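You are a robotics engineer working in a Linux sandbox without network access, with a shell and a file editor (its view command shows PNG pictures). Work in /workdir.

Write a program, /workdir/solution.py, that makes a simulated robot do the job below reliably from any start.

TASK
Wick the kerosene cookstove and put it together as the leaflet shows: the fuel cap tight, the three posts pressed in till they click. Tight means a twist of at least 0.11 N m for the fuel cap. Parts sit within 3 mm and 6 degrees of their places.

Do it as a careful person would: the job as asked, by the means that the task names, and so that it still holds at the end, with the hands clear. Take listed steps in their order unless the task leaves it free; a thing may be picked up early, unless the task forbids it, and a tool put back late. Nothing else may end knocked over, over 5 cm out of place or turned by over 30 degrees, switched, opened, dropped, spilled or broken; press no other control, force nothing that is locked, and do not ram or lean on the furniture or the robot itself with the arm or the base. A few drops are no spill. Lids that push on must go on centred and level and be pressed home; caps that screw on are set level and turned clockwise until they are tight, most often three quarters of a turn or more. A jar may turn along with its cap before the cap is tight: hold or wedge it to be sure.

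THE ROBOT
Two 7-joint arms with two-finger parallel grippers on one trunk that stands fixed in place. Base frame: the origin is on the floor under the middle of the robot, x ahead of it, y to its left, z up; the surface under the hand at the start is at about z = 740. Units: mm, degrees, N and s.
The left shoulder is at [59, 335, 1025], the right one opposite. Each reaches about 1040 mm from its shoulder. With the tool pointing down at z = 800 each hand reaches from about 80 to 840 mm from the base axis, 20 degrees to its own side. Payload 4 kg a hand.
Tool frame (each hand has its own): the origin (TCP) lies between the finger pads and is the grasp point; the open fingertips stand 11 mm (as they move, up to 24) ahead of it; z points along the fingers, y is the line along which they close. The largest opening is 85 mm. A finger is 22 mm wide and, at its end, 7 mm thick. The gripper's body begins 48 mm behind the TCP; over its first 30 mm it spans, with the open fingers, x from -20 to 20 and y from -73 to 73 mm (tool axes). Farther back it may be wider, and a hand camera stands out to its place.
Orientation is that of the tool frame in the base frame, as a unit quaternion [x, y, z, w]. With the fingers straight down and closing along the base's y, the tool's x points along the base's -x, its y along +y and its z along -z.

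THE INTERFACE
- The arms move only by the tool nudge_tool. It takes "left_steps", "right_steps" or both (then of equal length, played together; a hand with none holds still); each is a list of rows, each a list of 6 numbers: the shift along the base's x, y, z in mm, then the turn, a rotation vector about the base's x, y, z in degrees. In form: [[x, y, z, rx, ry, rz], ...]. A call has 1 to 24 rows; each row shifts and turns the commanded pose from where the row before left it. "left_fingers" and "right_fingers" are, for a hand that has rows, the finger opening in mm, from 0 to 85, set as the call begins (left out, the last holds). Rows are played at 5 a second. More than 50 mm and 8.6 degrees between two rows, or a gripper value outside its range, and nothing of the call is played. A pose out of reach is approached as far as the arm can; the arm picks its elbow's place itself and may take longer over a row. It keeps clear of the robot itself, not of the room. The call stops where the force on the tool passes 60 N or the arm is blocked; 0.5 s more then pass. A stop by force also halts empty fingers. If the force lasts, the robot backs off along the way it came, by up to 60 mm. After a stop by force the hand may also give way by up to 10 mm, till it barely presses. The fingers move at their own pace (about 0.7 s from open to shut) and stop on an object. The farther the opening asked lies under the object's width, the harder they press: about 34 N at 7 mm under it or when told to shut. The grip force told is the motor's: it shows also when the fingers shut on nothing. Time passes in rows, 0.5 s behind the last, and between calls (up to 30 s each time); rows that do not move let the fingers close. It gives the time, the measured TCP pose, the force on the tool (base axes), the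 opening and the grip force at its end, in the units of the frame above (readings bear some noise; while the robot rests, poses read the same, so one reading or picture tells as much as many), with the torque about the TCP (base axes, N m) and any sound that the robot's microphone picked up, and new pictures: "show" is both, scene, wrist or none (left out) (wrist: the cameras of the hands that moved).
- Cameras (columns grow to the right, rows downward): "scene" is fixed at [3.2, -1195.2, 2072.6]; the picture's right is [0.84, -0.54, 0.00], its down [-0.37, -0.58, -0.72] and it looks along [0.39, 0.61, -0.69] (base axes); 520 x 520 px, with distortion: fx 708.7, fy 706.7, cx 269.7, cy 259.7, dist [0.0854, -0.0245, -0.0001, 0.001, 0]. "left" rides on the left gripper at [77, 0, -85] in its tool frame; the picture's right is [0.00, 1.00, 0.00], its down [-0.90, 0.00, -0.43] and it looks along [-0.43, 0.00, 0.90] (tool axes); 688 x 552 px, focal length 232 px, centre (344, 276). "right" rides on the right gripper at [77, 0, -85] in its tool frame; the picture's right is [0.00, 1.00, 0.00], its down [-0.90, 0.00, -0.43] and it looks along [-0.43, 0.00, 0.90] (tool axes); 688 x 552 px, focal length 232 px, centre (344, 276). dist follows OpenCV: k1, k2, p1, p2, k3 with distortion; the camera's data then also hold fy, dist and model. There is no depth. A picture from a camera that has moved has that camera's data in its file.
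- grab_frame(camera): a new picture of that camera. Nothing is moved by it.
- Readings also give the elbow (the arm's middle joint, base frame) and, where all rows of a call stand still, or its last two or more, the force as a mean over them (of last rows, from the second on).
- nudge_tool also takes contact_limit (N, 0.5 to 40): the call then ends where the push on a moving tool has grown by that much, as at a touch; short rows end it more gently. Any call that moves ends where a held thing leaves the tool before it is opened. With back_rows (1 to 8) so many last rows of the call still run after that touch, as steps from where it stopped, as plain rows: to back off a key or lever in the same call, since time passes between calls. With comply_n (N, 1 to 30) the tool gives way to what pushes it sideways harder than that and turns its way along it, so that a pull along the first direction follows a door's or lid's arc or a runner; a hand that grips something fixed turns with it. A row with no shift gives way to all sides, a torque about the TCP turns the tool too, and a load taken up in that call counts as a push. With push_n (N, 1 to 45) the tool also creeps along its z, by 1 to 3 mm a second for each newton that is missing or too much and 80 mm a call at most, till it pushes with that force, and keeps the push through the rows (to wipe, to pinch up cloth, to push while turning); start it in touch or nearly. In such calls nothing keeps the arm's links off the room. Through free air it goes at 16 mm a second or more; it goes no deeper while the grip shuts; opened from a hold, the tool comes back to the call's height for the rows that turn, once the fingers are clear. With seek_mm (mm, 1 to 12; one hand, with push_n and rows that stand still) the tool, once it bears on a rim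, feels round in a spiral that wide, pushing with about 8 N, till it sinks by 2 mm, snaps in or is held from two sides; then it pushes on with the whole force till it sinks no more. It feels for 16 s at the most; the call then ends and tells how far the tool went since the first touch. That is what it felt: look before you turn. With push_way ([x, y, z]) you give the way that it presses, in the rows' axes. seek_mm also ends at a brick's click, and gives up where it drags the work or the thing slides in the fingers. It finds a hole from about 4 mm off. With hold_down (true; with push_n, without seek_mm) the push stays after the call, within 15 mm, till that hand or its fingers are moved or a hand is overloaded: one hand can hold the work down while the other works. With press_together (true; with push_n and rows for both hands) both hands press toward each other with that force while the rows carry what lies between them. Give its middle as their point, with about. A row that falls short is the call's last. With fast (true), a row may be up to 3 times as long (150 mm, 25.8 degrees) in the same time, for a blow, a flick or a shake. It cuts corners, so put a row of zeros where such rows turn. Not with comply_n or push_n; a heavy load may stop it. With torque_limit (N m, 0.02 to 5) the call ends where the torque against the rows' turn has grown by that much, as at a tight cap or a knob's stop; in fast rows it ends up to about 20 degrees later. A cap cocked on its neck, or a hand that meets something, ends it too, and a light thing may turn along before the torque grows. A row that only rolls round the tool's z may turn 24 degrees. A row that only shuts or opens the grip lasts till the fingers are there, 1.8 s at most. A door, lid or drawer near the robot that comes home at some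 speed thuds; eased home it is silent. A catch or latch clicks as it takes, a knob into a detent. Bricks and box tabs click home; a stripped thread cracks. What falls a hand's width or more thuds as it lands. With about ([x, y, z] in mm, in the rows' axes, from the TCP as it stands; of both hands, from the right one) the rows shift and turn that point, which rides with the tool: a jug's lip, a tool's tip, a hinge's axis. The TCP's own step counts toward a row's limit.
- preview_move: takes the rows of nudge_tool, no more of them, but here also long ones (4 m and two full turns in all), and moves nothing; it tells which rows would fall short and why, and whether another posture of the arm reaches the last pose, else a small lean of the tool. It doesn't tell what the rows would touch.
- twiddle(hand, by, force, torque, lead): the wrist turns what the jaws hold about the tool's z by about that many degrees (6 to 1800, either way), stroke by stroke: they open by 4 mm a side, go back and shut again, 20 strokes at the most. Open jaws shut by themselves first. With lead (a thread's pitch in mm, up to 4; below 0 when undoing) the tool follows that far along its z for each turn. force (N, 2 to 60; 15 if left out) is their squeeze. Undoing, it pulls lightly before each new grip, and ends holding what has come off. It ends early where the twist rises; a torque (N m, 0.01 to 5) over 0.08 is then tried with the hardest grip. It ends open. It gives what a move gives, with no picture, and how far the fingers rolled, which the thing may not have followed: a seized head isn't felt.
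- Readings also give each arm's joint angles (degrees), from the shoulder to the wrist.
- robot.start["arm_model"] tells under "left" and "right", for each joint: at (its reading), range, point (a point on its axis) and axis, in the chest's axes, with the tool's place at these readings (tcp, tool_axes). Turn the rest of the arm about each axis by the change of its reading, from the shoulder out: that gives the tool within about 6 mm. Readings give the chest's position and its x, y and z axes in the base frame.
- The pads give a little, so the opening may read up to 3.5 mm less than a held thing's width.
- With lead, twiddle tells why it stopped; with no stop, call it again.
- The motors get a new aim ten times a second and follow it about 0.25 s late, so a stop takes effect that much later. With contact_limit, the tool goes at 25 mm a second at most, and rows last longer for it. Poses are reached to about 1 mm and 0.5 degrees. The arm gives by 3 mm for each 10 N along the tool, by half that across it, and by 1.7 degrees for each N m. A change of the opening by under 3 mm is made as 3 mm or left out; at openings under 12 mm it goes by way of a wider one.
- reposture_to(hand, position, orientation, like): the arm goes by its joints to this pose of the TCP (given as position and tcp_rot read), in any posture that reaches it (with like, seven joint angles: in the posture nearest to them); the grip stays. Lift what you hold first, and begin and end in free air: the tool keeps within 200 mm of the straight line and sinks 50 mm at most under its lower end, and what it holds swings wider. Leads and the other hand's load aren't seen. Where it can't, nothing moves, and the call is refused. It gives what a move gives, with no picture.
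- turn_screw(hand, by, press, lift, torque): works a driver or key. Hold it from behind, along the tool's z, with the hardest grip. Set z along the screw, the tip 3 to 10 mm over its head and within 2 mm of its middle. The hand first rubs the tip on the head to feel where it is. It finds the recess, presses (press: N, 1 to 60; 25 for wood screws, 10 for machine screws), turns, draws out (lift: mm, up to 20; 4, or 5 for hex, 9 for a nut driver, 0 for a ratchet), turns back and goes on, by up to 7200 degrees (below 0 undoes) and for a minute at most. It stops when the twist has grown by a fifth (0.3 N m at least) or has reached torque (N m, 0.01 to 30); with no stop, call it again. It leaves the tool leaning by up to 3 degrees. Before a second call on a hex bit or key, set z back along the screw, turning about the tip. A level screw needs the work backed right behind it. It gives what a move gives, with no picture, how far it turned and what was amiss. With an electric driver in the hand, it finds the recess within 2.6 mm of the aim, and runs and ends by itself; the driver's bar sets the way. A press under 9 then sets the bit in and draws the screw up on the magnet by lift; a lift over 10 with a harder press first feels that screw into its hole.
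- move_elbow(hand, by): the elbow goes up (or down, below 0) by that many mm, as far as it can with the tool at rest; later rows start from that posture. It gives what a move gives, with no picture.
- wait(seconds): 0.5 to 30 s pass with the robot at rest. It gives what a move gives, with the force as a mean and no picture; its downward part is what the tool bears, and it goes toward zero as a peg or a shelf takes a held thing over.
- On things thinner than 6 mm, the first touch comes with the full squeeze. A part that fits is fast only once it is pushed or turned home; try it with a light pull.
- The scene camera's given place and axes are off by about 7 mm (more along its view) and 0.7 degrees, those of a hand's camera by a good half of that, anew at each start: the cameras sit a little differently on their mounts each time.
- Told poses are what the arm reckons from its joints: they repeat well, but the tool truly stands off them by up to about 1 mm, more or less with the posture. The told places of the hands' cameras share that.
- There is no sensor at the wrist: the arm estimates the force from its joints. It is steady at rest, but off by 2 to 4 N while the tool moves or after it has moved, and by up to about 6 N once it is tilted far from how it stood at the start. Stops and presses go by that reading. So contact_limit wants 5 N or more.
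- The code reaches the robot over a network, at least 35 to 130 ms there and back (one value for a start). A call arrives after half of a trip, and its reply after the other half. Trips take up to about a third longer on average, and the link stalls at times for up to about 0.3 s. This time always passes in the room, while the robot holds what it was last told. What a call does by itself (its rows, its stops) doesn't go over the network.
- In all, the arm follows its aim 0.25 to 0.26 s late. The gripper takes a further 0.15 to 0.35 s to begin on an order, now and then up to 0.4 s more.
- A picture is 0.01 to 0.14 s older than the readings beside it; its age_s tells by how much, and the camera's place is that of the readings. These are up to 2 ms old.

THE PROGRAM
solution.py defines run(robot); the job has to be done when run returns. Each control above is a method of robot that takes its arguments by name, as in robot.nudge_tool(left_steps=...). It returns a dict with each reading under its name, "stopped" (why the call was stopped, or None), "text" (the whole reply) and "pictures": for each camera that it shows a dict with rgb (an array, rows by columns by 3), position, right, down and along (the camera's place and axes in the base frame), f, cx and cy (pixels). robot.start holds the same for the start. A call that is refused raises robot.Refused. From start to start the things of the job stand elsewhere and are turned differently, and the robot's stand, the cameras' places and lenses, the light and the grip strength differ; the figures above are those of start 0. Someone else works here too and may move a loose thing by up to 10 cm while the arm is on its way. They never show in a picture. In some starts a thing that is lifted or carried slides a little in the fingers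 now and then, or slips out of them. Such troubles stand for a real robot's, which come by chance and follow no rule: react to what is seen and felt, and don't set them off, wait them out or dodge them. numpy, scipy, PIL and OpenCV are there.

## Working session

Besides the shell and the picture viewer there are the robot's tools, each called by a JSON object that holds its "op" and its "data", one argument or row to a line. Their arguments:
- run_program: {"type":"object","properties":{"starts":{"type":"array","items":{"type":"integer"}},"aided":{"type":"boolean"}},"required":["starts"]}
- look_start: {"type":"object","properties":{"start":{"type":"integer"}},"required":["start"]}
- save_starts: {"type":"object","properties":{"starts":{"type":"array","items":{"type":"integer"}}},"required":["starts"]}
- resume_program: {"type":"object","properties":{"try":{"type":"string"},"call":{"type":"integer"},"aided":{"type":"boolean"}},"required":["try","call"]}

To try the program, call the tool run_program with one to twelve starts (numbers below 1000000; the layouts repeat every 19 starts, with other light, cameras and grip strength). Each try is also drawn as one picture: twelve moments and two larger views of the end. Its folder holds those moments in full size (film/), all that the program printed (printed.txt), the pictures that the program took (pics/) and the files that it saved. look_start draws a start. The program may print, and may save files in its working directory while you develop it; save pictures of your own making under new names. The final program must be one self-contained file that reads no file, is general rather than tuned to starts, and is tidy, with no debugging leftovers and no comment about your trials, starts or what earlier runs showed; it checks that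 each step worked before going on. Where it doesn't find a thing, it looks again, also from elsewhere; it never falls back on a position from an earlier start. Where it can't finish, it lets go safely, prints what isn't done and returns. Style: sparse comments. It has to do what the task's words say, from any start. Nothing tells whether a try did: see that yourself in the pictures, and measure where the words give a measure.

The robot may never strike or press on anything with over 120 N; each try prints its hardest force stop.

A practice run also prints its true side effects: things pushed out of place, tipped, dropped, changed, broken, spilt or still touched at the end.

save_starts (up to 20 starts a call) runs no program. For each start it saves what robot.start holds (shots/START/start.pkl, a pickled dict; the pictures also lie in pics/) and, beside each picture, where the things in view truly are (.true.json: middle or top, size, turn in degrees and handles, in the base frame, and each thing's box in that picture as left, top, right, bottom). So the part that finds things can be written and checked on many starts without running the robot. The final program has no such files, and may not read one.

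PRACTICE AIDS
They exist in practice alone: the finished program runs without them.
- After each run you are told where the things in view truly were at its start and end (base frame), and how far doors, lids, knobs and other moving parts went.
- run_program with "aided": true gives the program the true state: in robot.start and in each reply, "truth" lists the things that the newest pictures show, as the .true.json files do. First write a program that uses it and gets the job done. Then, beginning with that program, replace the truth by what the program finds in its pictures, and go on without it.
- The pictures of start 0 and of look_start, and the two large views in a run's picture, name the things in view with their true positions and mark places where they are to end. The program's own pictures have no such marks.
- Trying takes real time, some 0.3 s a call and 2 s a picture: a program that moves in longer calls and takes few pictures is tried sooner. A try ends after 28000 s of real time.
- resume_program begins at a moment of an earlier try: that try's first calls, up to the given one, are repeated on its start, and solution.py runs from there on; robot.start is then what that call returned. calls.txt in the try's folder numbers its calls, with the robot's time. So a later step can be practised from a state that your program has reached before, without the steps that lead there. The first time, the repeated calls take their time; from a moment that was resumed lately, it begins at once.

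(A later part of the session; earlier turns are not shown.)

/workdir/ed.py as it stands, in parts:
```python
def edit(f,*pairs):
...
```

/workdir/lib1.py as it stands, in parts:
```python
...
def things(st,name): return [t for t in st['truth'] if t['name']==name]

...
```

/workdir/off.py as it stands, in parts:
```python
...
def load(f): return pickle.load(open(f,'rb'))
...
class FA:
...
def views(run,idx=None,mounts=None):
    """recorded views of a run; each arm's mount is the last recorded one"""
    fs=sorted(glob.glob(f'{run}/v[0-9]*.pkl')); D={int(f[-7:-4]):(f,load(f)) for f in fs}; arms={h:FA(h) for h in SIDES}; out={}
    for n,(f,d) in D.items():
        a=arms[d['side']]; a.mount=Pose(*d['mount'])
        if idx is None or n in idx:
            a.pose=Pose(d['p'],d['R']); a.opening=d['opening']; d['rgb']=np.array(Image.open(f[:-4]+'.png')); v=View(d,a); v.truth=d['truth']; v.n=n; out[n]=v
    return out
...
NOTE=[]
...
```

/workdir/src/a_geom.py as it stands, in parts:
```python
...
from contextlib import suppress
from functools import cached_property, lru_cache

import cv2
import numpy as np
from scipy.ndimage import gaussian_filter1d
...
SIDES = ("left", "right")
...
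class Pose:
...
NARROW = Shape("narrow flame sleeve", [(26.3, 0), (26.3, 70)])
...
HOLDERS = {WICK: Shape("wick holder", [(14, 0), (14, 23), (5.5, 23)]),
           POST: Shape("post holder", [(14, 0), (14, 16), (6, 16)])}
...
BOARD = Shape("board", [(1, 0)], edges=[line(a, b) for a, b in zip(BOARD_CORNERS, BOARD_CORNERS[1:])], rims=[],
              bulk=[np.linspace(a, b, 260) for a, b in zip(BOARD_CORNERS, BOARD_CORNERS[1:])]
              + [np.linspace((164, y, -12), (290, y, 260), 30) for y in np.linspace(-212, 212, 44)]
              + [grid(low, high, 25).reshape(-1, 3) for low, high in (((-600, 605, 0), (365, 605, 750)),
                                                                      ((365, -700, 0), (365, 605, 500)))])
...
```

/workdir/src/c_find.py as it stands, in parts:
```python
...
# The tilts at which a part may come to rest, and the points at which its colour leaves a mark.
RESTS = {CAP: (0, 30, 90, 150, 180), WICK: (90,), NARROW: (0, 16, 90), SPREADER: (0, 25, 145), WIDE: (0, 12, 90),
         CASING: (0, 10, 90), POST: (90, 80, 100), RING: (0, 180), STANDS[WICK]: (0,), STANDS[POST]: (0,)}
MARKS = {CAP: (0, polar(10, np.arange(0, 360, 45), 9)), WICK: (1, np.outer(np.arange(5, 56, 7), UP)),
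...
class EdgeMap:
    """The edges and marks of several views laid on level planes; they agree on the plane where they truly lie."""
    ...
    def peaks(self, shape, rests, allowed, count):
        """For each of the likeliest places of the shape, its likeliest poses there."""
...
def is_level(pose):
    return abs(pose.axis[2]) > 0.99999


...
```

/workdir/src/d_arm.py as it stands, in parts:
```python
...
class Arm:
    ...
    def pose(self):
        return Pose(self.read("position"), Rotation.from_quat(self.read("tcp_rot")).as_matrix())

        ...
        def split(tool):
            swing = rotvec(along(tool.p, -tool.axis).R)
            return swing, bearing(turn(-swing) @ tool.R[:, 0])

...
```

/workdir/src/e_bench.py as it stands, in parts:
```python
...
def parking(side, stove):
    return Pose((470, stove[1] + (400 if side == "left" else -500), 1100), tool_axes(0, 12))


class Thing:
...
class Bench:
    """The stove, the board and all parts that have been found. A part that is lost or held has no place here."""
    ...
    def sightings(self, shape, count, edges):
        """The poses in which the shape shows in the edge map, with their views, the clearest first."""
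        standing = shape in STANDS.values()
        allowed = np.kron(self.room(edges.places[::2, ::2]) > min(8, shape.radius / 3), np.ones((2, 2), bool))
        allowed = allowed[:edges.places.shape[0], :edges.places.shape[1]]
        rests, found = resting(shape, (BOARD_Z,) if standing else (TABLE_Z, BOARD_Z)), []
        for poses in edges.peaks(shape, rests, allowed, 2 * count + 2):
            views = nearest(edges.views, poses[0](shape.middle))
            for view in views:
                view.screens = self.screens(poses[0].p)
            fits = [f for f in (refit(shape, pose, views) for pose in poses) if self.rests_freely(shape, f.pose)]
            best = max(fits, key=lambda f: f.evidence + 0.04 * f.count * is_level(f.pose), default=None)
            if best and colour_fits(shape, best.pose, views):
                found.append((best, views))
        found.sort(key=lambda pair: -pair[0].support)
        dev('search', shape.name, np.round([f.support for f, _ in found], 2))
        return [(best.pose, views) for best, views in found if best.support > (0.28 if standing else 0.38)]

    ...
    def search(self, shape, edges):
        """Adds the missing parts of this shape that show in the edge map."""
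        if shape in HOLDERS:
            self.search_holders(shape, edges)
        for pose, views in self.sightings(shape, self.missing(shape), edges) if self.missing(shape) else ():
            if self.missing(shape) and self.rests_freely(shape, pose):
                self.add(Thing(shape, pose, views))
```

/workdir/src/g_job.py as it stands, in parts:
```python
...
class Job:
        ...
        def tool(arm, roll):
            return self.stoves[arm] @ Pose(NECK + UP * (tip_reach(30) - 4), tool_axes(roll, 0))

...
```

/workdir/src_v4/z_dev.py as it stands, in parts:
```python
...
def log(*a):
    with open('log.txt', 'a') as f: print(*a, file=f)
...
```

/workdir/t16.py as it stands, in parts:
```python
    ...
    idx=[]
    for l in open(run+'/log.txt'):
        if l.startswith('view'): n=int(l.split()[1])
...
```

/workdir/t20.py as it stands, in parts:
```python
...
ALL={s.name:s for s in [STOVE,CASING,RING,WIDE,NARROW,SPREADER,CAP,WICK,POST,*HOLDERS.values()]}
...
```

{"op": "run_program", "data": {
  "starts": [57,59,61,66,68,73],
  "aided": true
}}

```text
start 57: the program ran to its end; ended at 1154 s after 623 calls; force stops 0; side effects: ks inner was dropped, not set down; ks ring was dropped, not set down; ks outer was dropped, not set down; ks case was dropped, not set down; ks post0 was dropped, not set down; ks top was dropped, not set down; picture: runs/020_start57/film.png
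truly, at the start (base frame, mm): cotton wick middle [595.0, 105.0, 781.0], turned -90.0 degrees; cotton wick middle [595.0, 153.0, 781.0], turned -90.0 degrees; cotton wick middle [595.0, 201.0, 781.0], turned -90.0 degrees; cotton wick middle [595.0, 249.0, 781.0], turned -90.0 degrees; cotton wick middle [547.0, 105.0, 781.0], turned -90.0 degrees; cotton wick middle [547.0, 153.0, 781.0], turned -90.0 degrees; cotton wick middle [547.0, 201.0, 781.0], turned -90.0 degrees; cotton wick middle [547.0, 249.0, 781.0], turned -90.0 degrees; narrow flame sleeve middle [497.0, -213.0, 782.0], turned -106.0 degrees; flame spreader middle [659.0, -239.0, 764.0], turned -8.0 degrees; wide flame sleeve middle [760.0, -450.0, 793.0], turned 65.0 degrees; burner casing middle [778.0, -255.0, 799.0], turned -90.0 degrees; pot ring middle [715.0, 209.0, 764.0], turned -89.0 degrees; fuel cap middle [591.0, -420.0, 761.0], turned -116.0 degrees; stove post middle [565.0, -220.0, 820.0], turned -90.0 degrees; stove post middle [565.0, -280.0, 820.0], turned -90.0 degrees
truly, at the end (base frame, mm): cotton wick middle [595.0, 105.0, 781.0], turned -90.0 degrees; cotton wick middle [595.0, 153.0, 781.0], turned -90.0 degrees; cotton wick middle [595.0, 201.0, 781.0], turned -90.0 degrees; cotton wick middle [595.0, 249.0, 781.0], turned -90.0 degrees; cotton wick middle [711.0, -59.0, 841.0], turned -165.0 degrees; cotton wick middle [547.0, 153.0, 781.0], turned -90.0 degrees; cotton wick middle [547.0, 201.0, 781.0], turned -90.0 degrees; cotton wick middle [547.0, 249.0, 781.0], turned -90.0 degrees; flame spreader middle [675.0, -60.0, 863.0], turned -6.0 degrees; burner casing middle [884.0, -558.0, 798.0], turned 153.0 degrees; pot ring middle [622.0, 26.0, 822.0], turned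 -84.0 degrees; fuel cap middle [585.0, -60.0, 834.0], turned 1.0 degrees; stove post middle [620.0, -203.0, 790.0], turned -42.0 degrees; stove post middle [633.0, 12.0, 881.0], turned -125.0 degrees
the narrow flame sleeve slipped out of the hand; trying again
HOPELESS the narrow flame sleeve is not to be found
the flame spreader slipped out of the hand; trying again
the flame spreader does not sit in its place; trying again
HOPELESS the flame spreader is not to be found
the wide flame sleeve slipped out of the hand; trying again
HOPELESS the wide flame sleeve is not to be found
the burner casing slipped out of the hand; trying again
HOPELESS the burner casing is not to be found
the stove post slipped out of the hand; trying again
the stove post slipped out of the hand; trying again
the stove post is out of reach; trying again
the stove post is not where it was; trying again
the stove post is out of reach; trying again
the stove post is out of reach; trying again
the stove post is out of reach; trying again
the stove post is out of reach; trying again
the stove post is out of reach; trying again
the stove post is out of reach; trying again
the stove post is out of reach; trying again
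the stove post is out of reach; trying again
HOPELESS the stove post is not in its place
the pot ring slipped out of the hand; trying again
HOPELESS the pot ring is not to be found

start 59: the program ran to its end; ended at 1502 s after 1003 calls; force stops 0; side effects: ks post1 was dropped, not set down; ks post0 was dropped, not set down; ks top was dropped, not set down; ks case was dropped, not set down; ks outer was dropped, not set down; picture: runs/020_start59/film.png
truly, at the start (base frame, mm): cotton wick middle [645.0, 155.0, 781.0], turned -90.0 degrees; cotton wick middle [645.0, 203.0, 781.0], turned -90.0 degrees; cotton wick middle [645.0, 251.0, 781.0], turned -90.0 degrees; cotton wick middle [645.0, 299.0, 781.0], turned -90.0 degrees; cotton wick middle [597.0, 155.0, 781.0], turned -90.0 degrees; cotton wick middle [597.0, 203.0, 781.0], turned -90.0 degrees; cotton wick middle [597.0, 251.0, 781.0], turned -90.0 degrees; cotton wick middle [597.0, 299.0, 781.0], turned -90.0 degrees; narrow flame sleeve middle [650.0, -405.0, 787.0], turned -9.0 degrees; flame spreader middle [710.0, -280.0, 764.0], turned -90.0 degrees; wide flame sleeve middle [869.0, -345.0, 793.0], turned -70.0 degrees; burner casing middle [828.0, -205.0, 799.0], turned -90.0 degrees; pot ring middle [785.0, 250.0, 764.0], turned -90.0 degrees; fuel cap middle [515.0, -315.0, 749.0], turned -11.0 degrees; stove post middle [615.0, -170.0, 820.0], turned -90.0 degrees; stove post middle [615.0, -230.0, 820.0], turned -90.0 degrees
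truly, at the end (base frame, mm): cotton wick middle [644.0, 155.0, 781.0], turned -90.0 degrees; cotton wick middle [644.0, 203.0, 781.0], turned -90.0 degrees; narrow flame sleeve middle [675.0, 28.0, 874.0], turned 64.0 degrees; flame spreader middle [644.0, 44.0, 854.0], turned 90.0 degrees; wide flame sleeve middle [682.0, -289.0, 798.0], turned 45.0 degrees; burner casing middle [668.0, 33.0, 887.0], turned -96.0 degrees; pot ring middle [449.0, 49.0, 752.0], turned 150.0 degrees; fuel cap middle [633.0, -9.0, 834.0], turned 45.0 degrees; stove post middle [641.0, -148.0, 820.0], turned -128.0 degrees; stove post middle [686.0, -148.0, 820.0], turned -69.0 degrees; stove post middle [806.0, -9.0, 881.0], turned -38.0 degrees
the narrow flame sleeve slipped out of the hand; trying again
the flame spreader slipped out of the hand; trying again
the flame spreader slipped out of the hand; trying again
the wide flame sleeve slipped out of the hand; trying again
the wide flame sleeve is out of reach; trying again
the wide flame sleeve is out of reach; trying again
HOPELESS the wide flame sleeve is not to be found
the stove post slipped out of the hand; trying again
the stove post slipped out of the hand; trying again
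the stove post is out of reach; trying again
the stove post is out of reach; trying again
HOPELESS the stove post is not to be found
HOPELESS the stove post is not to be found
the pot ring slipped out of the hand; trying again
the pot ring does not go in; trying again
the stove did not show at its place; trying again
the pot ring does not go in; trying again
the pot ring does not go in; trying again
HOPELESS the stove is no longer to be seen

start 61: the program ran to its end; ended at 894 s after 598 calls; force stops 0; side effects: ks case was dropped, not set down; ks inner was dropped, not set down; ks outer was dropped, not set down; ks top was dropped, not set down; ks post0 was dropped, not set down; ks ring was dropped, not set down; picture: runs/020_start61/film.png
truly, at the start (base frame, mm): cotton wick middle [545.0, 155.0, 781.0], turned -90.0 degrees; cotton wick middle [545.0, 203.0, 781.0], turned -90.0 degrees; cotton wick middle [545.0, 251.0, 781.0], turned -90.0 degrees; cotton wick middle [545.0, 299.0, 781.0], turned -90.0 degrees; cotton wick middle [497.0, 155.0, 781.0], turned -90.0 degrees; cotton wick middle [497.0, 203.0, 781.0], turned -90.0 degrees; cotton wick middle [497.0, 251.0, 781.0], turned -90.0 degrees; cotton wick middle [497.0, 299.0, 781.0], turned -90.0 degrees; narrow flame sleeve middle [615.0, -190.0, 787.0], turned -90.0 degrees; flame spreader middle [458.0, -111.0, 760.0], turned 85.0 degrees; wide flame sleeve middle [801.0, -405.0, 788.0], turned 55.0 degrees; burner casing middle [728.0, -205.0, 799.0], turned -90.0 degrees; pot ring middle [670.0, 310.0, 764.0], turned -176.0 degrees; fuel cap middle [641.0, -354.0, 761.0], turned -26.0 degrees; stove post middle [515.0, -170.0, 820.0], turned -90.0 degrees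; stove post middle [515.0, -230.0, 820.0], turned -90.0 degrees
truly, at the end (base frame, mm): cotton wick middle [545.0, 155.0, 781.0], turned -90.0 degrees; cotton wick middle [545.0, 203.0, 781.0], turned -90.0 degrees; cotton wick middle [545.0, 251.0, 781.0], turned -90.0 degrees; cotton wick middle [545.0, 299.0, 781.0], turned -90.0 degrees; cotton wick middle [497.0, 203.0, 781.0], turned -90.0 degrees; cotton wick middle [497.0, 251.0, 781.0], turned -90.0 degrees; cotton wick middle [497.0, 299.0, 781.0], turned -90.0 degrees; narrow flame sleeve middle [625.0, -10.0, 877.0], turned -73.0 degrees; flame spreader middle [626.0, -10.0, 917.0], turned 39.0 degrees; wide flame sleeve middle [624.0, -8.0, 883.0], turned 46.0 degrees; burner casing middle [625.0, -11.0, 889.0], turned -177.0 degrees; pot ring middle [625.0, -10.0, 949.0], turned 30.0 degrees; fuel cap middle [535.0, -9.0, 834.0], turned 152.0 degrees; stove post middle [708.0, -10.0, 881.0], turned -145.0 degrees; stove post middle [584.0, 62.0, 881.0], turned -55.0 degrees; stove post middle [583.0, -82.0, 881.0], turned -149.0 degrees
the narrow flame sleeve slipped out of the hand; trying again
the narrow flame sleeve is not where it was; trying again
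the narrow flame sleeve slipped out of the hand; trying again
the flame spreader slipped out of the hand; trying again
the flame spreader slipped out of the hand; trying again
the wide flame sleeve slipped out of the hand; trying again
the burner casing slipped out of the hand; trying again
the stove post slipped out of the hand; trying again
the stove post slipped out of the hand; trying again
the pot ring slipped out of the hand; trying again

start 66: the program ran to its end; ended at 1237 s after 731 calls; force stops 0; side effects: ks post1 was dropped, not set down; ks inner was dropped, not set down; ks top was dropped, not set down; ks outer was dropped, not set down; ks case was dropped, not set down; ks post0 was dropped, not set down; picture: runs/020_start66/film.png
truly, at the start (base frame, mm): cotton wick middle [545.0, 155.0, 781.0], turned -90.0 degrees; cotton wick middle [545.0, 203.0, 781.0], turned -90.0 degrees; cotton wick middle [545.0, 251.0, 781.0], turned -90.0 degrees; cotton wick middle [545.0, 299.0, 781.0], turned -90.0 degrees; cotton wick middle [497.0, 155.0, 781.0], turned -90.0 degrees; cotton wick middle [497.0, 203.0, 781.0], turned -90.0 degrees; cotton wick middle [497.0, 251.0, 781.0], turned -90.0 degrees; cotton wick middle [497.0, 299.0, 781.0], turned -90.0 degrees; narrow flame sleeve middle [615.0, -190.0, 787.0], turned -90.0 degrees; flame spreader middle [610.0, -280.0, 764.0], turned -90.0 degrees; wide flame sleeve middle [779.0, -381.0, 791.0], turned 106.0 degrees; burner casing middle [728.0, -205.0, 799.0], turned -90.0 degrees; pot ring middle [685.0, 250.0, 764.0], turned -90.0 degrees; fuel cap middle [531.0, -357.0, 761.0], turned -55.0 degrees; stove post middle [515.0, -170.0, 820.0], turned -90.0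 degrees; stove post middle [515.0, -230.0, 820.0], turned -90.0 degrees
truly, at the end (base frame, mm): cotton wick middle [545.0, 155.0, 781.0], turned -90.0 degrees; cotton wick middle [545.0, 203.0, 781.0], turned -90.0 degrees; cotton wick middle [545.0, 251.0, 781.0], turned -90.0 degrees; cotton wick middle [545.0, 299.0, 781.0], turned -90.0 degrees; cotton wick middle [661.0, -10.0, 841.0], turned -151.0 degrees; cotton wick middle [497.0, 203.0, 781.0], turned -90.0 degrees; cotton wick middle [497.0, 251.0, 781.0], turned -90.0 degrees; cotton wick middle [497.0, 299.0, 781.0], turned -90.0 degrees; narrow flame sleeve middle [786.0, -157.0, 779.0], turned 0.0 degrees; flame spreader middle [500.0, -315.0, 766.0], turned -46.0 degrees; wide flame sleeve middle [624.0, -10.0, 883.0], turned -91.0 degrees; burner casing middle [625.0, -11.0, 889.0], turned -132.0 degrees; pot ring middle [628.0, 47.0, 909.0], turned -74.0 degrees; fuel cap middle [535.0, -10.0, 834.0], turned 81.0 degrees; stove post middle [583.0, 62.0, 881.0], turned -47.0 degrees; stove post middle [764.0, 24.0, 759.0], turned -14.0 degrees
the narrow flame sleeve slipped out of the hand; trying again
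the burner casing slipped out of the hand; trying again
the narrow flame sleeve is not where it was; trying again
the narrow flame sleeve is not where it was; trying again
HOPELESS the narrow flame sleeve is not to be found
the flame spreader is not where it was; trying again
the flame spreader slipped out of the hand; trying again
the fingers missed the flame spreader; trying again
the flame spreader slipped out of the hand; trying again
the flame spreader is out of reach; trying again
the flame spreader is out of reach; trying again
HOPELESS the flame spreader is not to be found
the wide flame sleeve slipped out of the hand; trying again
the wide flame sleeve is not where it was; trying again
the stove post slipped out of the hand; trying again
the stove post slipped out of the hand; trying again
the stove post is out of reach; trying again
the stove post is out of reach; trying again
the stove post is out of reach; trying again
the stove post is out of reach; trying again
HOPELESS the stove post is not to be found
the pot ring slipped out of the hand; trying again
HOPELESS the pot ring is not to be found

start 68: the program ran to its end; ended at 700 s after 479 calls; force stops 0; side effects: ks top was dropped, not set down; ks case was dropped, not set down; ks inner was dropped, not set down; picture: runs/020_start68/film.png
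truly, at the start (base frame, mm): cotton wick middle [595.0, 105.0, 781.0], turned -90.0 degrees; cotton wick middle [595.0, 153.0, 781.0], turned -90.0 degrees; cotton wick middle [595.0, 201.0, 781.0], turned -90.0 degrees; cotton wick middle [595.0, 249.0, 781.0], turned -90.0 degrees; cotton wick middle [547.0, 105.0, 781.0], turned -90.0 degrees; cotton wick middle [547.0, 153.0, 781.0], turned -90.0 degrees; cotton wick middle [547.0, 201.0, 781.0], turned -90.0 degrees; cotton wick middle [547.0, 249.0, 781.0], turned -90.0 degrees; narrow flame sleeve middle [652.0, -317.0, 787.0], turned 8.0 degrees; flame spreader middle [559.0, -417.0, 764.0], turned -137.0 degrees; wide flame sleeve middle [748.0, -457.0, 793.0], turned -177.0 degrees; burner casing middle [778.0, -255.0, 799.0], turned -90.0 degrees; pot ring middle [735.0, 200.0, 764.0], turned -90.0 degrees; fuel cap middle [509.0, -335.0, 756.0], turned -149.0 degrees; stove post middle [565.0, -220.0, 820.0], turned -90.0 degrees; stove post middle [565.0, -280.0, 820.0], turned -90.0 degrees
truly, at the end (base frame, mm): cotton wick middle [595.0, 105.0, 781.0], turned -90.0 degrees; cotton wick middle [595.0, 153.0, 781.0], turned -90.0 degrees; cotton wick middle [595.0, 201.0, 781.0], turned -90.0 degrees; cotton wick middle [595.0, 249.0, 781.0], turned -90.0 degrees; cotton wick middle [547.0, 153.0, 781.0], turned -90.0 degrees; cotton wick middle [547.0, 201.0, 781.0], turned -90.0 degrees; cotton wick middle [547.0, 249.0, 781.0], turned -90.0 degrees; narrow flame sleeve middle [675.0, -60.0, 877.0], turned -60.0 degrees; flame spreader middle [676.0, -60.0, 917.0], turned -128.0 degrees; wide flame sleeve middle [675.0, -60.0, 883.0], turned -94.0 degrees; burner casing middle [674.0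, -60.0, 889.0], turned -67.0 degrees; pot ring middle [675.0, -59.0, 949.0], turned -90.0 degrees; fuel cap middle [585.0, -60.0, 834.0], turned 27.0 degrees; stove post middle [758.0, -60.0, 881.0], turned -32.0 degrees; stove post middle [634.0, 12.0, 881.0], turned -54.0 degrees; stove post middle [633.0, -132.0, 881.0], turned -127.0 degrees
the narrow flame sleeve slipped out of the hand; trying again
the flame spreader slipped out of the hand; trying again
the flame spreader slipped out of the hand; trying again
the wide flame sleeve slipped out of the hand; trying again
the burner casing slipped out of the hand; trying again
the stove post slipped out of the hand; trying again
the stove post slipped out of the hand; trying again

start 73: the program ran to its end; ended at 1168 s after 704 calls; force stops 0; side effects: ks top was dropped, not set down; ks outer was dropped, not set down; ks ring was dropped, not set down; ks inner was dropped, not set down; ks post1 was dropped, not set down; ks post0 was dropped, not set down; picture: runs/020_start73/film.png
truly, at the start (base frame, mm): cotton wick middle [545.0, 155.0, 781.0], turned -90.0 degrees; cotton wick middle [545.0, 203.0, 781.0], turned -90.0 degrees; cotton wick middle [545.0, 251.0, 781.0], turned -90.0 degrees; cotton wick middle [545.0, 299.0, 781.0], turned -90.0 degrees; cotton wick middle [497.0, 155.0, 781.0], turned -90.0 degrees; cotton wick middle [497.0, 203.0, 781.0], turned -90.0 degrees; cotton wick middle [497.0, 251.0, 781.0], turned -90.0 degrees; cotton wick middle [497.0, 299.0, 781.0], turned -90.0 degrees; narrow flame sleeve middle [506.0, -375.0, 787.0], turned 89.0 degrees; flame spreader middle [643.0, -320.0, 764.0], turned 96.0 degrees; wide flame sleeve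 middle [764.0, -337.0, 793.0], turned -18.0 degrees; burner casing middle [728.0, -205.0, 799.0], turned -90.0 degrees; pot ring middle [685.0, 250.0, 764.0], turned -90.0 degrees; fuel cap middle [608.0, -422.0, 755.0], turned 175.0 degrees; stove post middle [515.0, -170.0, 820.0], turned -90.0 degrees; stove post middle [515.0, -230.0, 820.0], turned -90.0 degrees
truly, at the end (base frame, mm): cotton wick middle [545.0, 155.0, 781.0], turned -90.0 degrees; cotton wick middle [545.0, 203.0, 781.0], turned -90.0 degrees; cotton wick middle [545.0, 251.0, 781.0], turned -90.0 degrees; cotton wick middle [545.0, 299.0, 781.0], turned -90.0 degrees; cotton wick middle [497.0, 203.0, 781.0], turned -90.0 degrees; cotton wick middle [497.0, 251.0, 781.0], turned -90.0 degrees; cotton wick middle [497.0, 299.0, 781.0], turned -90.0 degrees; narrow flame sleeve middle [625.0, -10.0, 877.0], turned 80.0 degrees; flame spreader middle [625.0, -10.0, 917.0], turned 107.0 degrees; wide flame sleeve middle [625.0, -9.0, 883.0], turned -117.0 degrees; burner casing middle [625.0, -10.0, 889.0], turned -87.0 degrees; pot ring middle [625.0, -11.0, 946.0], turned -90.0 degrees; fuel cap middle [535.0, -10.0, 834.0], turned 78.0 degrees; stove post middle [571.0, -123.0, 820.0], turned -131.0 degrees; stove post middle [790.0, -66.0, 759.0], turned -171.0 degrees; stove post middle [708.0, -10.0, 881.0], turned -39.0 degrees
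the narrow flame sleeve slipped out of the hand; trying again
the flame spreader slipped out of the hand; trying again
the flame spreader slipped out of the hand; trying again
the wide flame sleeve slipped out of the hand; trying again
the burner casing slipped out of the hand; trying again
the stove post slipped out of the hand; trying again
the stove post slipped out of the hand; trying again
the stove post is out of reach; trying again
the fingers missed the stove post; trying again
the stove post is out of reach; trying again
the fingers missed the stove post; trying again
the fingers missed the stove post; trying again
the stove post is out of reach; trying again
HOPELESS the stove post is not to be found
HOPELESS the stove post is not to be found
the pot ring slipped out of the hand; trying again
```

```bash
cd /workdir; cat > dr.py <<'E'
import re,sys,glob,pickle,numpy as np
# dr.py runglob : each drop, where the thing lay after, and what followed
for run in sorted(glob.glob('runs/'+sys.argv[1])):
    L=[l.strip() for l in open(run+'/log.txt') if l.startswith(('## ','view'))]; v=0; print(run[5:])
    for i,l in enumerate(L):
        if l.startswith('view'): v=int(l.split()[1])
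        if l.startswith('## DROP'):
            name,at=re.match(r'## DROP (.*?) (\[.*)',l).groups(); lay=[]
            for k in range(v+1,v+5):
                try: d=pickle.load(open(f'{run}/v{k:03d}.pkl','rb'))
                except: break
                S=d['stove'][0]
                lay=[f"{(np.array(t['centre'])-S).round().astype(int).tolist()}/{t['tilt']}" for t in d['truth'] if t['name']==name and not (name=='stove post' and t['tilt']<2 and (abs(t['centre'][2]-881)<2))] or lay
            nxt=[]
            for m in L[i+1:]:
                if m.startswith('## DROP') or len(nxt)>5: break
                w=m.split()
                if w[1]=='search': nxt.append('s'+(re.search(r'\[([\d.]*)',m)[1]))
                elif w[1]=='plan': nxt.append('P:'+w[2][:3]+('-' if 'None' in m else ''))
                elif w[1] in('detour','seated'): nxt.append(w[1][:3])
            print('  ',v,name.replace(' flame sleeve','')[:14],re.sub(r'[ .]+',' ',at),'->',*lay,'|',*nxt)
E
python dr.py '020*'; grep -h '## twists' runs/020*/log.txt | sed 's/  */ /g'
```

```text
020_start57
   27 narrow [-168 -154 169 ] -> [-527, -82, -679]/90 | s0.18 s0.34 s0.31 s0.2 P:fla
   43 flame spreader [ -3 -170 151 ] -> [0, -168, 12]/0 | s0.74 P:fla
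   49 flame spreader [ 0 -1 179 ] -> [0, -1, 111]/0 | sea sea s0.21 s0.15 s0.13 s0.21
   67 wide [ 52 -230 169 ] -> [310, -507, 34]/90 | s s0.32 s0.16 s0.18 P:bur
   83 burner casing [ 17 -31 185 ] -> [209, -499, 46]/90 | s0.19 s0.26 s0.29 s0.15 P:sto
   99 stove post [ -40 -103 161 ] -> [-55, -144, 38]/59 [-110, -221, 68]/0 | s0.47 P:sto
   104 stove post [ -94 -197 162 ] -> [-55, -144, 38]/59 [-160, -169, 6]/101 | s0.59 P:sto P:sto P:sto- s0.41 P:sto-
   150 pot ring [ 15 101 221 ] -> [-53, 86, 70]/38 | s0.16 s0.11 s0.15 s0.18
020_start59
   29 narrow [ -74 -395 127 ] -> [-56, -443, 16]/90 | s0.74 P:nar sea P:fla
   37 flame spreader [ -25 -269 152 ] -> [-28, -269, 12]/0 | s0.84 P:fla
   42 flame spreader [ -22 -168 191 ] -> [-21, -167, 12]/0 | s0.81 P:fla sea P:wid
   50 wide [ 59 -131 204 ] -> [-42, -280, 46]/90 | s0.41 P:wid- s0.39 P:wid- s0.38 s0.35
   74 burner casing [ 1 1 203 ] -> [-40, 22, 140]/38 | sea P:sto
   76 stove post [ -86 -137 210 ] -> [-82, -139, 68]/0 [-109, -221, 68]/0 | s0.33 s0.26 s0.33 s0.29 P:sto
   92 stove post [ -42 -136 209 ] -> [-82, -139, 68]/0 [-37, -139, 68]/0 | s0.46 P:sto P:sto- s0.36 s0.35 s0.32
   144 pot ring [ 60 259 56 ] -> [61, 255, 12]/0 | s0.71 P:pot P:pot P:pot P:pot P:pot
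020_start61
   27 narrow [ -8 -100 162 ] -> [-30, -154, 28]/90 | s0.68 P:nar- det P:nar s0.58 P:nar
   47 flame spreader [-177 -96 144 ] -> [-186, -95, 0]/0 | s0.61 P:fla
   52 flame spreader [-124 -62 185 ] -> [-126, -64, 12]/0 | s0.62 P:fla sea P:wid
   60 wide [ 117 -263 207 ] -> [106, -302, 46]/90 | s0.54 P:wid sea P:bur
   68 burner casing [ 15 -28 204 ] -> [85, -382, 57]/89 | s0.18 s0.25 s0.67 P:bur sea P:sto
   84 stove post [-110 -161 210 ] -> [-111, -162, 68]/0 [-111, -221, 68]/0 | P:sto
   89 stove post [-111 -160 42 ] -> [-111, -162, 68]/0 [-111, -221, 68]/0 | P:sto P:sto P:sto P:pot
   100 pot ring [ 45 319 186 ] -> [44, 318, 12]/0 | s0.71 P:pot sea
020_start66
   27 narrow [ -6 -79 162 ] -> [-12, -172, 28]/90 | s0.49 P:nar- det
   32 burner casing [ -53 -353 168 ] -> [-42, -354, 47]/0 | P:nar s0.48 P:nar s0.46 s0.37 s0.53
   59 flame spreader [ -28 -266 152 ] -> [-31, -265, 12]/0 | s0.6 P:fla s0.57 P:fla
   69 flame spreader [ -21 -206 164 ] -> [-125, -307, 14]/145 | s0.6 P:fla- s0.61 P:fla- s0.61 s0.16
   93 wide [ 40 -106 178 ] -> [82, -137, 46]/90 | s0.59 P:wid s0.54 P:wid sea s0.62
   113 stove post [ -38 -101 210 ] -> [-71, -185, 7]/90 [-110, -220, 68]/0 | s0.57 P:sto
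   118 stove post [ 41 -43 209 ] -> [-71, -185, 7]/90 [139, 34, 7]/90 | s0.64 P:sto P:sto- det P:sto- s0.39
   171 pot ring [ 15 66 221 ] -> [3, 56, 157]/54 | s0.21 s0.12 s0.11 s0.1
020_start68
   27 narrow [ -20 -220 161 ] -> [14, -231, 35]/0 | s0.5 P:nar sea P:fla
   35 flame spreader [-128 -346 154 ] -> [-132, -343, 12]/0 | s0.64 P:fla
   40 flame spreader [-131 -342 185 ] -> [-131, -343, 12]/0 | s0.66 P:fla sea P:wid
   48 wide [ 73 -398 96 ] -> [61, -397, 41]/0 | s0.51 P:wid sea P:bur
   56 burner casing [ 93 -177 205 ] -> [88, -188, 47]/0 | s0.59 P:bur sea P:sto
   64 stove post [-110 -159 41 ] -> [-110, -160, 68]/0 [-110, -220, 68]/0 | P:sto
   69 stove post [-111 -159 41 ] -> [-111, -160, 68]/0 [-110, -220, 68]/0 | P:sto P:sto P:sto P:pot
   80 pot ring [ 1 1 222 ] -> [0, 1, 197]/0 | sea
020_start73
   27 narrow [ -99 -298 161 ] -> [-112, -270, 35]/0 | s0.61 P:nar sea P:fla
   35 flame spreader [ 3 -302 154 ] -> [0, -303, 12]/0 | s0.78 P:fla
   40 flame spreader [ -1 -303 57 ] -> [0, -303, 12]/0 | s0.8 P:fla sea P:wid
   48 wide [ 30 -71 204 ] -> [-46, -190, 46]/90 | s0.6 P:wid sea P:bur
   56 burner casing [ 105 -198 114 ] -> [102, -202, 47]/0 | s0.73 P:bur sea P:sto
   64 stove post [ -57 -117 209 ] -> [-54, -113, 68]/0 [-110, -220, 68]/0 | s0.42 P:sto
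   69 stove post [ 41 -43 209 ] -> [-54, -113, 68]/0 [165, -56, 7]/90 | s0.45 P:sto P:sto- s0.39 P:sto s0.44
   162 pot ring [ 59 259 152 ] -> [60, 257, 12]/0 | s0.59 P:pot sea
## twists 24 -0.03 [0.15 0.15 0.2 0.17 0.47 0.38 0.35] 0.0 True
## twists 24 -0.0 [0.66 0.58 0.51] 0.09 True
## twists 14 -0.01 [-0.09 -0.01 0. 0.03 0.1 0.06 -0.06 0.11] 0.11 False
## twists 22 0.01 [0.13 0.14 0.65 0.43 0.44] -0.1 True
## twists 24 0.04 [0.27 0.22 0.39 0.37 0.37] 0.09 True
## twists 24 0.06 [0.28 0.15 0.2 0.14 0.43 0.71 0.54] 0.05 True
## twists 24 0.16 [0.86 0.71 0.72] 0.33 True
```

```bash
cd /workdir && python - <<'E'
import re,glob,collections
D=collections.defaultdict(list)
for f in sorted(glob.glob('runs/01[4-9]*/log.txt')+glob.glob('runs/02*/log.txt')):
    for l in open(f):
        m=re.match(r'## seated ([\d.]+)/(\d+)',l)
        if m and float(m[1])<0.52: print(f[5:16],re.sub(' +',' ',l.strip()[3:]))
E
cat > t22.py <<'E'
from t20 import *
def state(run,n):
    d=load(f'{run}/v{n:03d}.pkl'); J=Job.__new__(Job); B=Bench.__new__(Bench); S=Pose(*d['stove'])
    B.things=[Thing(ALL[n],Pose(p,R),fitted=ft) for n,p,R,ft in d['things']]; B.stove=B.things[0]; B.board=Thing(BOARD,Pose(S(X*5))); B.phantoms=[]
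    B.parking={s:parking(s,S.p) for s in SIDES}; J.bench=B; J.arms=(FA('left'),FA('right')); J.failed=[]
    return J
if __name__=='__main__':
  for a in sys.argv[1:]:
    run,n,nm=a.split(':'); run='runs/'+run; n=int(n); sh=globals()[nm]; V=list(views(run,range(n,n+4)).values()); B=state(run,n).bench; S=B.stove.pose.p
    mid=np.mean([v.tool.p for v in V],0); t0=time.time(); E=EdgeMap(V,mid[:2]-260,mid[:2]+260)
    tr={tuple((np.array(t['centre'])-S).round().astype(int).tolist()):t['tilt'] for v in V for t in v.truth if t['name']==sh.name}
    f=B.sightings(sh,1,E); print(a,tr,NOTE[2],[((p(sh.middle)-S).round().astype(int).tolist(),round(p.tilt)) for p,_ in f],round(time.time()-t0))
E
cat > p3.py <<'E'
from ed import edit
edit('c_find.py',("WICK: (90,), NARROW","WICK: (0, 90), NARROW"),("POST: (90, 80, 100)","POST: (0, 90, 80, 100)"))
edit('e_bench.py',
 ('''        for poses in edges.peaks(shape, rests, allowed, 2 * count + 2):
''','''        # A rod on end shows so little that it would never compete with one on its side.
        groups = [list(group) for _, group in groupby(rests, lambda rest: shape in HOLDERS and is_level(rest))]
        for poses in (poses for group in groups for poses in edges.peaks(shape, group, allowed, 2 * count + 2)):
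'''))
edit('a_geom.py',("lru_cache\n\nimport cv2","lru_cache\nfrom itertools import groupby\n\nimport cv2"))
E
python p3.py; python t22.py 020_start59:77:POST 020_start59:93:POST 020_start73:65:POST 020_start73:70:POST 020_start57:100:POST 020_start57:105:POST 020_start66:114:POST 020_start66:119:POST 020_start59:51:WIDE;  python vw.py 020_start59:78:100,60,590,400 020_start73:66:100,60,590,400 020_start59:75:100,60,590,400
```

```text
014_start18 seated 0.47/41 [-0.3 -0.2 0. ] err[-0.1 -0.3 1. ] tilt 0.0/0
014_start18 seated 0.47/28 [-0.2 -0.9 0. ] err[-1. -0.8 0. ] tilt 0.0/0
014_start18 seated 0.51/28 [-0.6 0.4 0. ] err[-0.5 -0.2 0. ] tilt 0.0/0
014_start18 seated 0.47/28 [-1. 0.8 0. ] err[ 0.5 -0.3 0. ] tilt 0.0/0
014_start18 seated 0.51/69 [0.7 0.7 0. ] err[-0.1 -0.2 0.5] tilt 0.0/0
014_start18 seated 0.51/66 [0.3 0.6 0. ] err[-0.5 -0.9 -1. ] tilt 0.0/0
014_start28 seated 0.48/26 [-0.6 0.1 0. ] err[-0.3 -0.8 0. ] tilt 0.0/0
014_start5/ seated 0.46/66 [-0.5 -0.2 0. ] err[ 0.7 -0.9 -1. ] tilt 0.0/0
015_start20 seated 0.45/26 [ 0.3 -0.7 0. ] err[-0.4 -0.4 0. ] tilt 0.0/0
015_start20 seated 0.48/67 [ 0.1 -0.4 0. ] err[-0.1 -0.6 -1. ] tilt 0.0/0
015_start31 seated 0.39/65 [1. 0.7 0. ] err[-125.3 71.8 -1. ] tilt 0.0/0
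015_start32 seated 0.50/67 [-0.3 -0.4 0. ] err[-1. -0.6 -1. ] tilt 0.0/0
015_start34 seated 0.49/26 [-1.3 0.2 0. ] err[-0.3 0.5 0. ] tilt 0.0/0
015_start34 seated 0.46/26 [-1.1 -0.5 0. ] err[-0.3 -0.5 0. ] tilt 0.0/0
015_start34 seated 0.45/26 [-0.4 0.5 0. ] err[0.7 0.5 0. ] tilt 0.0/0
015_start34 seated 0.47/67 [-0.7 0.5 0. ] err[-124.3 -71.9 -1. ] tilt 0.0/0
015_start37 seated 0.48/82 [-0.8 -0.2 0. ] err[-0.6 -0.3 0. ] tilt 0.0/0
015_start37 seated 0.48/28 [-0.1 0.4 0. ] err[ 0.1 -0.6 -1. ] tilt 0.0/0
015_start37 seated 0.34/66 [0.2 0.4 0. ] err[-0.1 -0.1 -1. ] tilt 0.0/0
015_start37 seated 0.41/65 [ 0.1 -0. 0. ] err[ -1. -144.3 -1. ] tilt 0.0/0
016_start42 seated 0.49/103 [ 0.9 -0.1 0.5] 0.7 err[-2.6 -0.5 0.1] tilt 0.0/0
017_start46 seated 0.51/94 [0.4 0.5 0.1] 0.3 err[0. 0.7 0.1] tilt 0.0/0
017_start48 seated 0.46/74 [-0.4 -0.1 -1.4] 0.5 err[-0.2 0.5 0. ] tilt 0.0/0
017_start48 seated 0.50/76 [-0.1 -0.3 1.2] 1.3 err[ 0.8 -0.5 0. ] tilt 0.0/0
020_start57 seated 0.22/67 [ 1. 1.5 -0.4] 0.2 err[ 0.1 0.7 54.5] tilt 0.0/0
020_start57 seated 0.22/69 [-1.4 -0.7 0.5] 0.4 err[ 0.1 0.7 54.5] tilt 0.0/0
020_start59 seated 0.35/74 [ 1.6 -1.8 0.8] 2.5 err[ 40.4 -21.1 -2.9] tilt 0.0/37
020_start66 seated 0.44/104 [ 0.5 -0.4 -0.2] 0.3 err[0.3 0.2 0.1] tilt 0.0/0
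020_start68 seated 0.43/50 [ 0.5 -0.7 -0.2] 0.7 err[-1.1 -0.3 0.5] tilt 0.0/0
020_start68 seated 0.45/65 [-0.3 -0.5 -0.2] 0.7 err[ 0.9 -0.3 0.1] tilt 0.0/0
020_start73 seated 0.50/69 [ 0.4 -0.4 0.1] 1.0 err[ 0.4 -0.4 0.5] tilt 0.0/0
020_start59:77:POST {(-82, -139, 68): 0, (-109, -221, 68): 0} [0.56 0.33 0.31 0.3  0.22 0.1 ] [([-83, -138, 68], 0)] 3
020_start59:93:POST {(-82, -139, 68): 0, (-37, -139, 68): 0} [0.59 0.57 0.46 0.44 0.44 0.42 0.21 0.15] [([-83, -138, 68], 0), ([-38, -138, 68], 0), ([174, 74, -5], 95), ([173, -142, -3], 93), ([171, 28, 4], 83), ([170, 17, 5], 97)] 3
020_start73:65:POST {(-54, -113, 68): 0, (-110, -220, 68): 0} [0.61 0.42 0.42 0.37 0.37 0.21 0.18] [([-54, -113, 68], 0), ([173, -143, -3], 90), ([169, -143, 4], 93)] 3
020_start73:70:POST {(-54, -113, 68): 0, (165, -56, 7): 90} [0.45 0.42 0.42 0.23 0.22 0.18 0.16] [([162, -57, 14], 100), ([169, -51, 7], 87), ([169, -51, 7], 87)] 3
020_start57:100:POST {(-55, -144, 38): 59, (-110, -221, 68): 0} [0.46 0.46 0.46 0.43 0.24 0.24 0.16 0.15] [([169, 104, 3], 94), ([170, -140, 4], 92), ([169, 44, 4], 90), ([170, 17, 3], 95)] 3
020_start57:105:POST {(-55, -144, 38): 59, (-160, -169, 6): 101} [0.59 0.59 0.59 0.47 0.13 0.1  0.07] [([-160, -169, 7], 101), ([-160, -169, 7], 101), ([-160, -169, 7], 101), ([-145, -178, 6], 88)] 3
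020_start66:114:POST {(-71, -185, 7): 90, (-110, -220, 68): 0} [0.57 0.54 0.46 0.4  0.23 0.17 0.14] [([-71, -185, 6], 88), ([-71, -184, 5], 90), ([-65, -174, 13], 90), ([-77, -200, 11], 94)] 3
020_start66:119:POST {(-71, -185, 7): 90, (139, 34, 7): 90} [0.64 0.64 0.22 0.21 0.21] [([139, 34, 7], 92), ([139, 34, 7], 92)] 4
020_start59:51:WIDE {(-42, -280, 46): 90} [0.4] [([-50, -285, 47], 91)] 2
```

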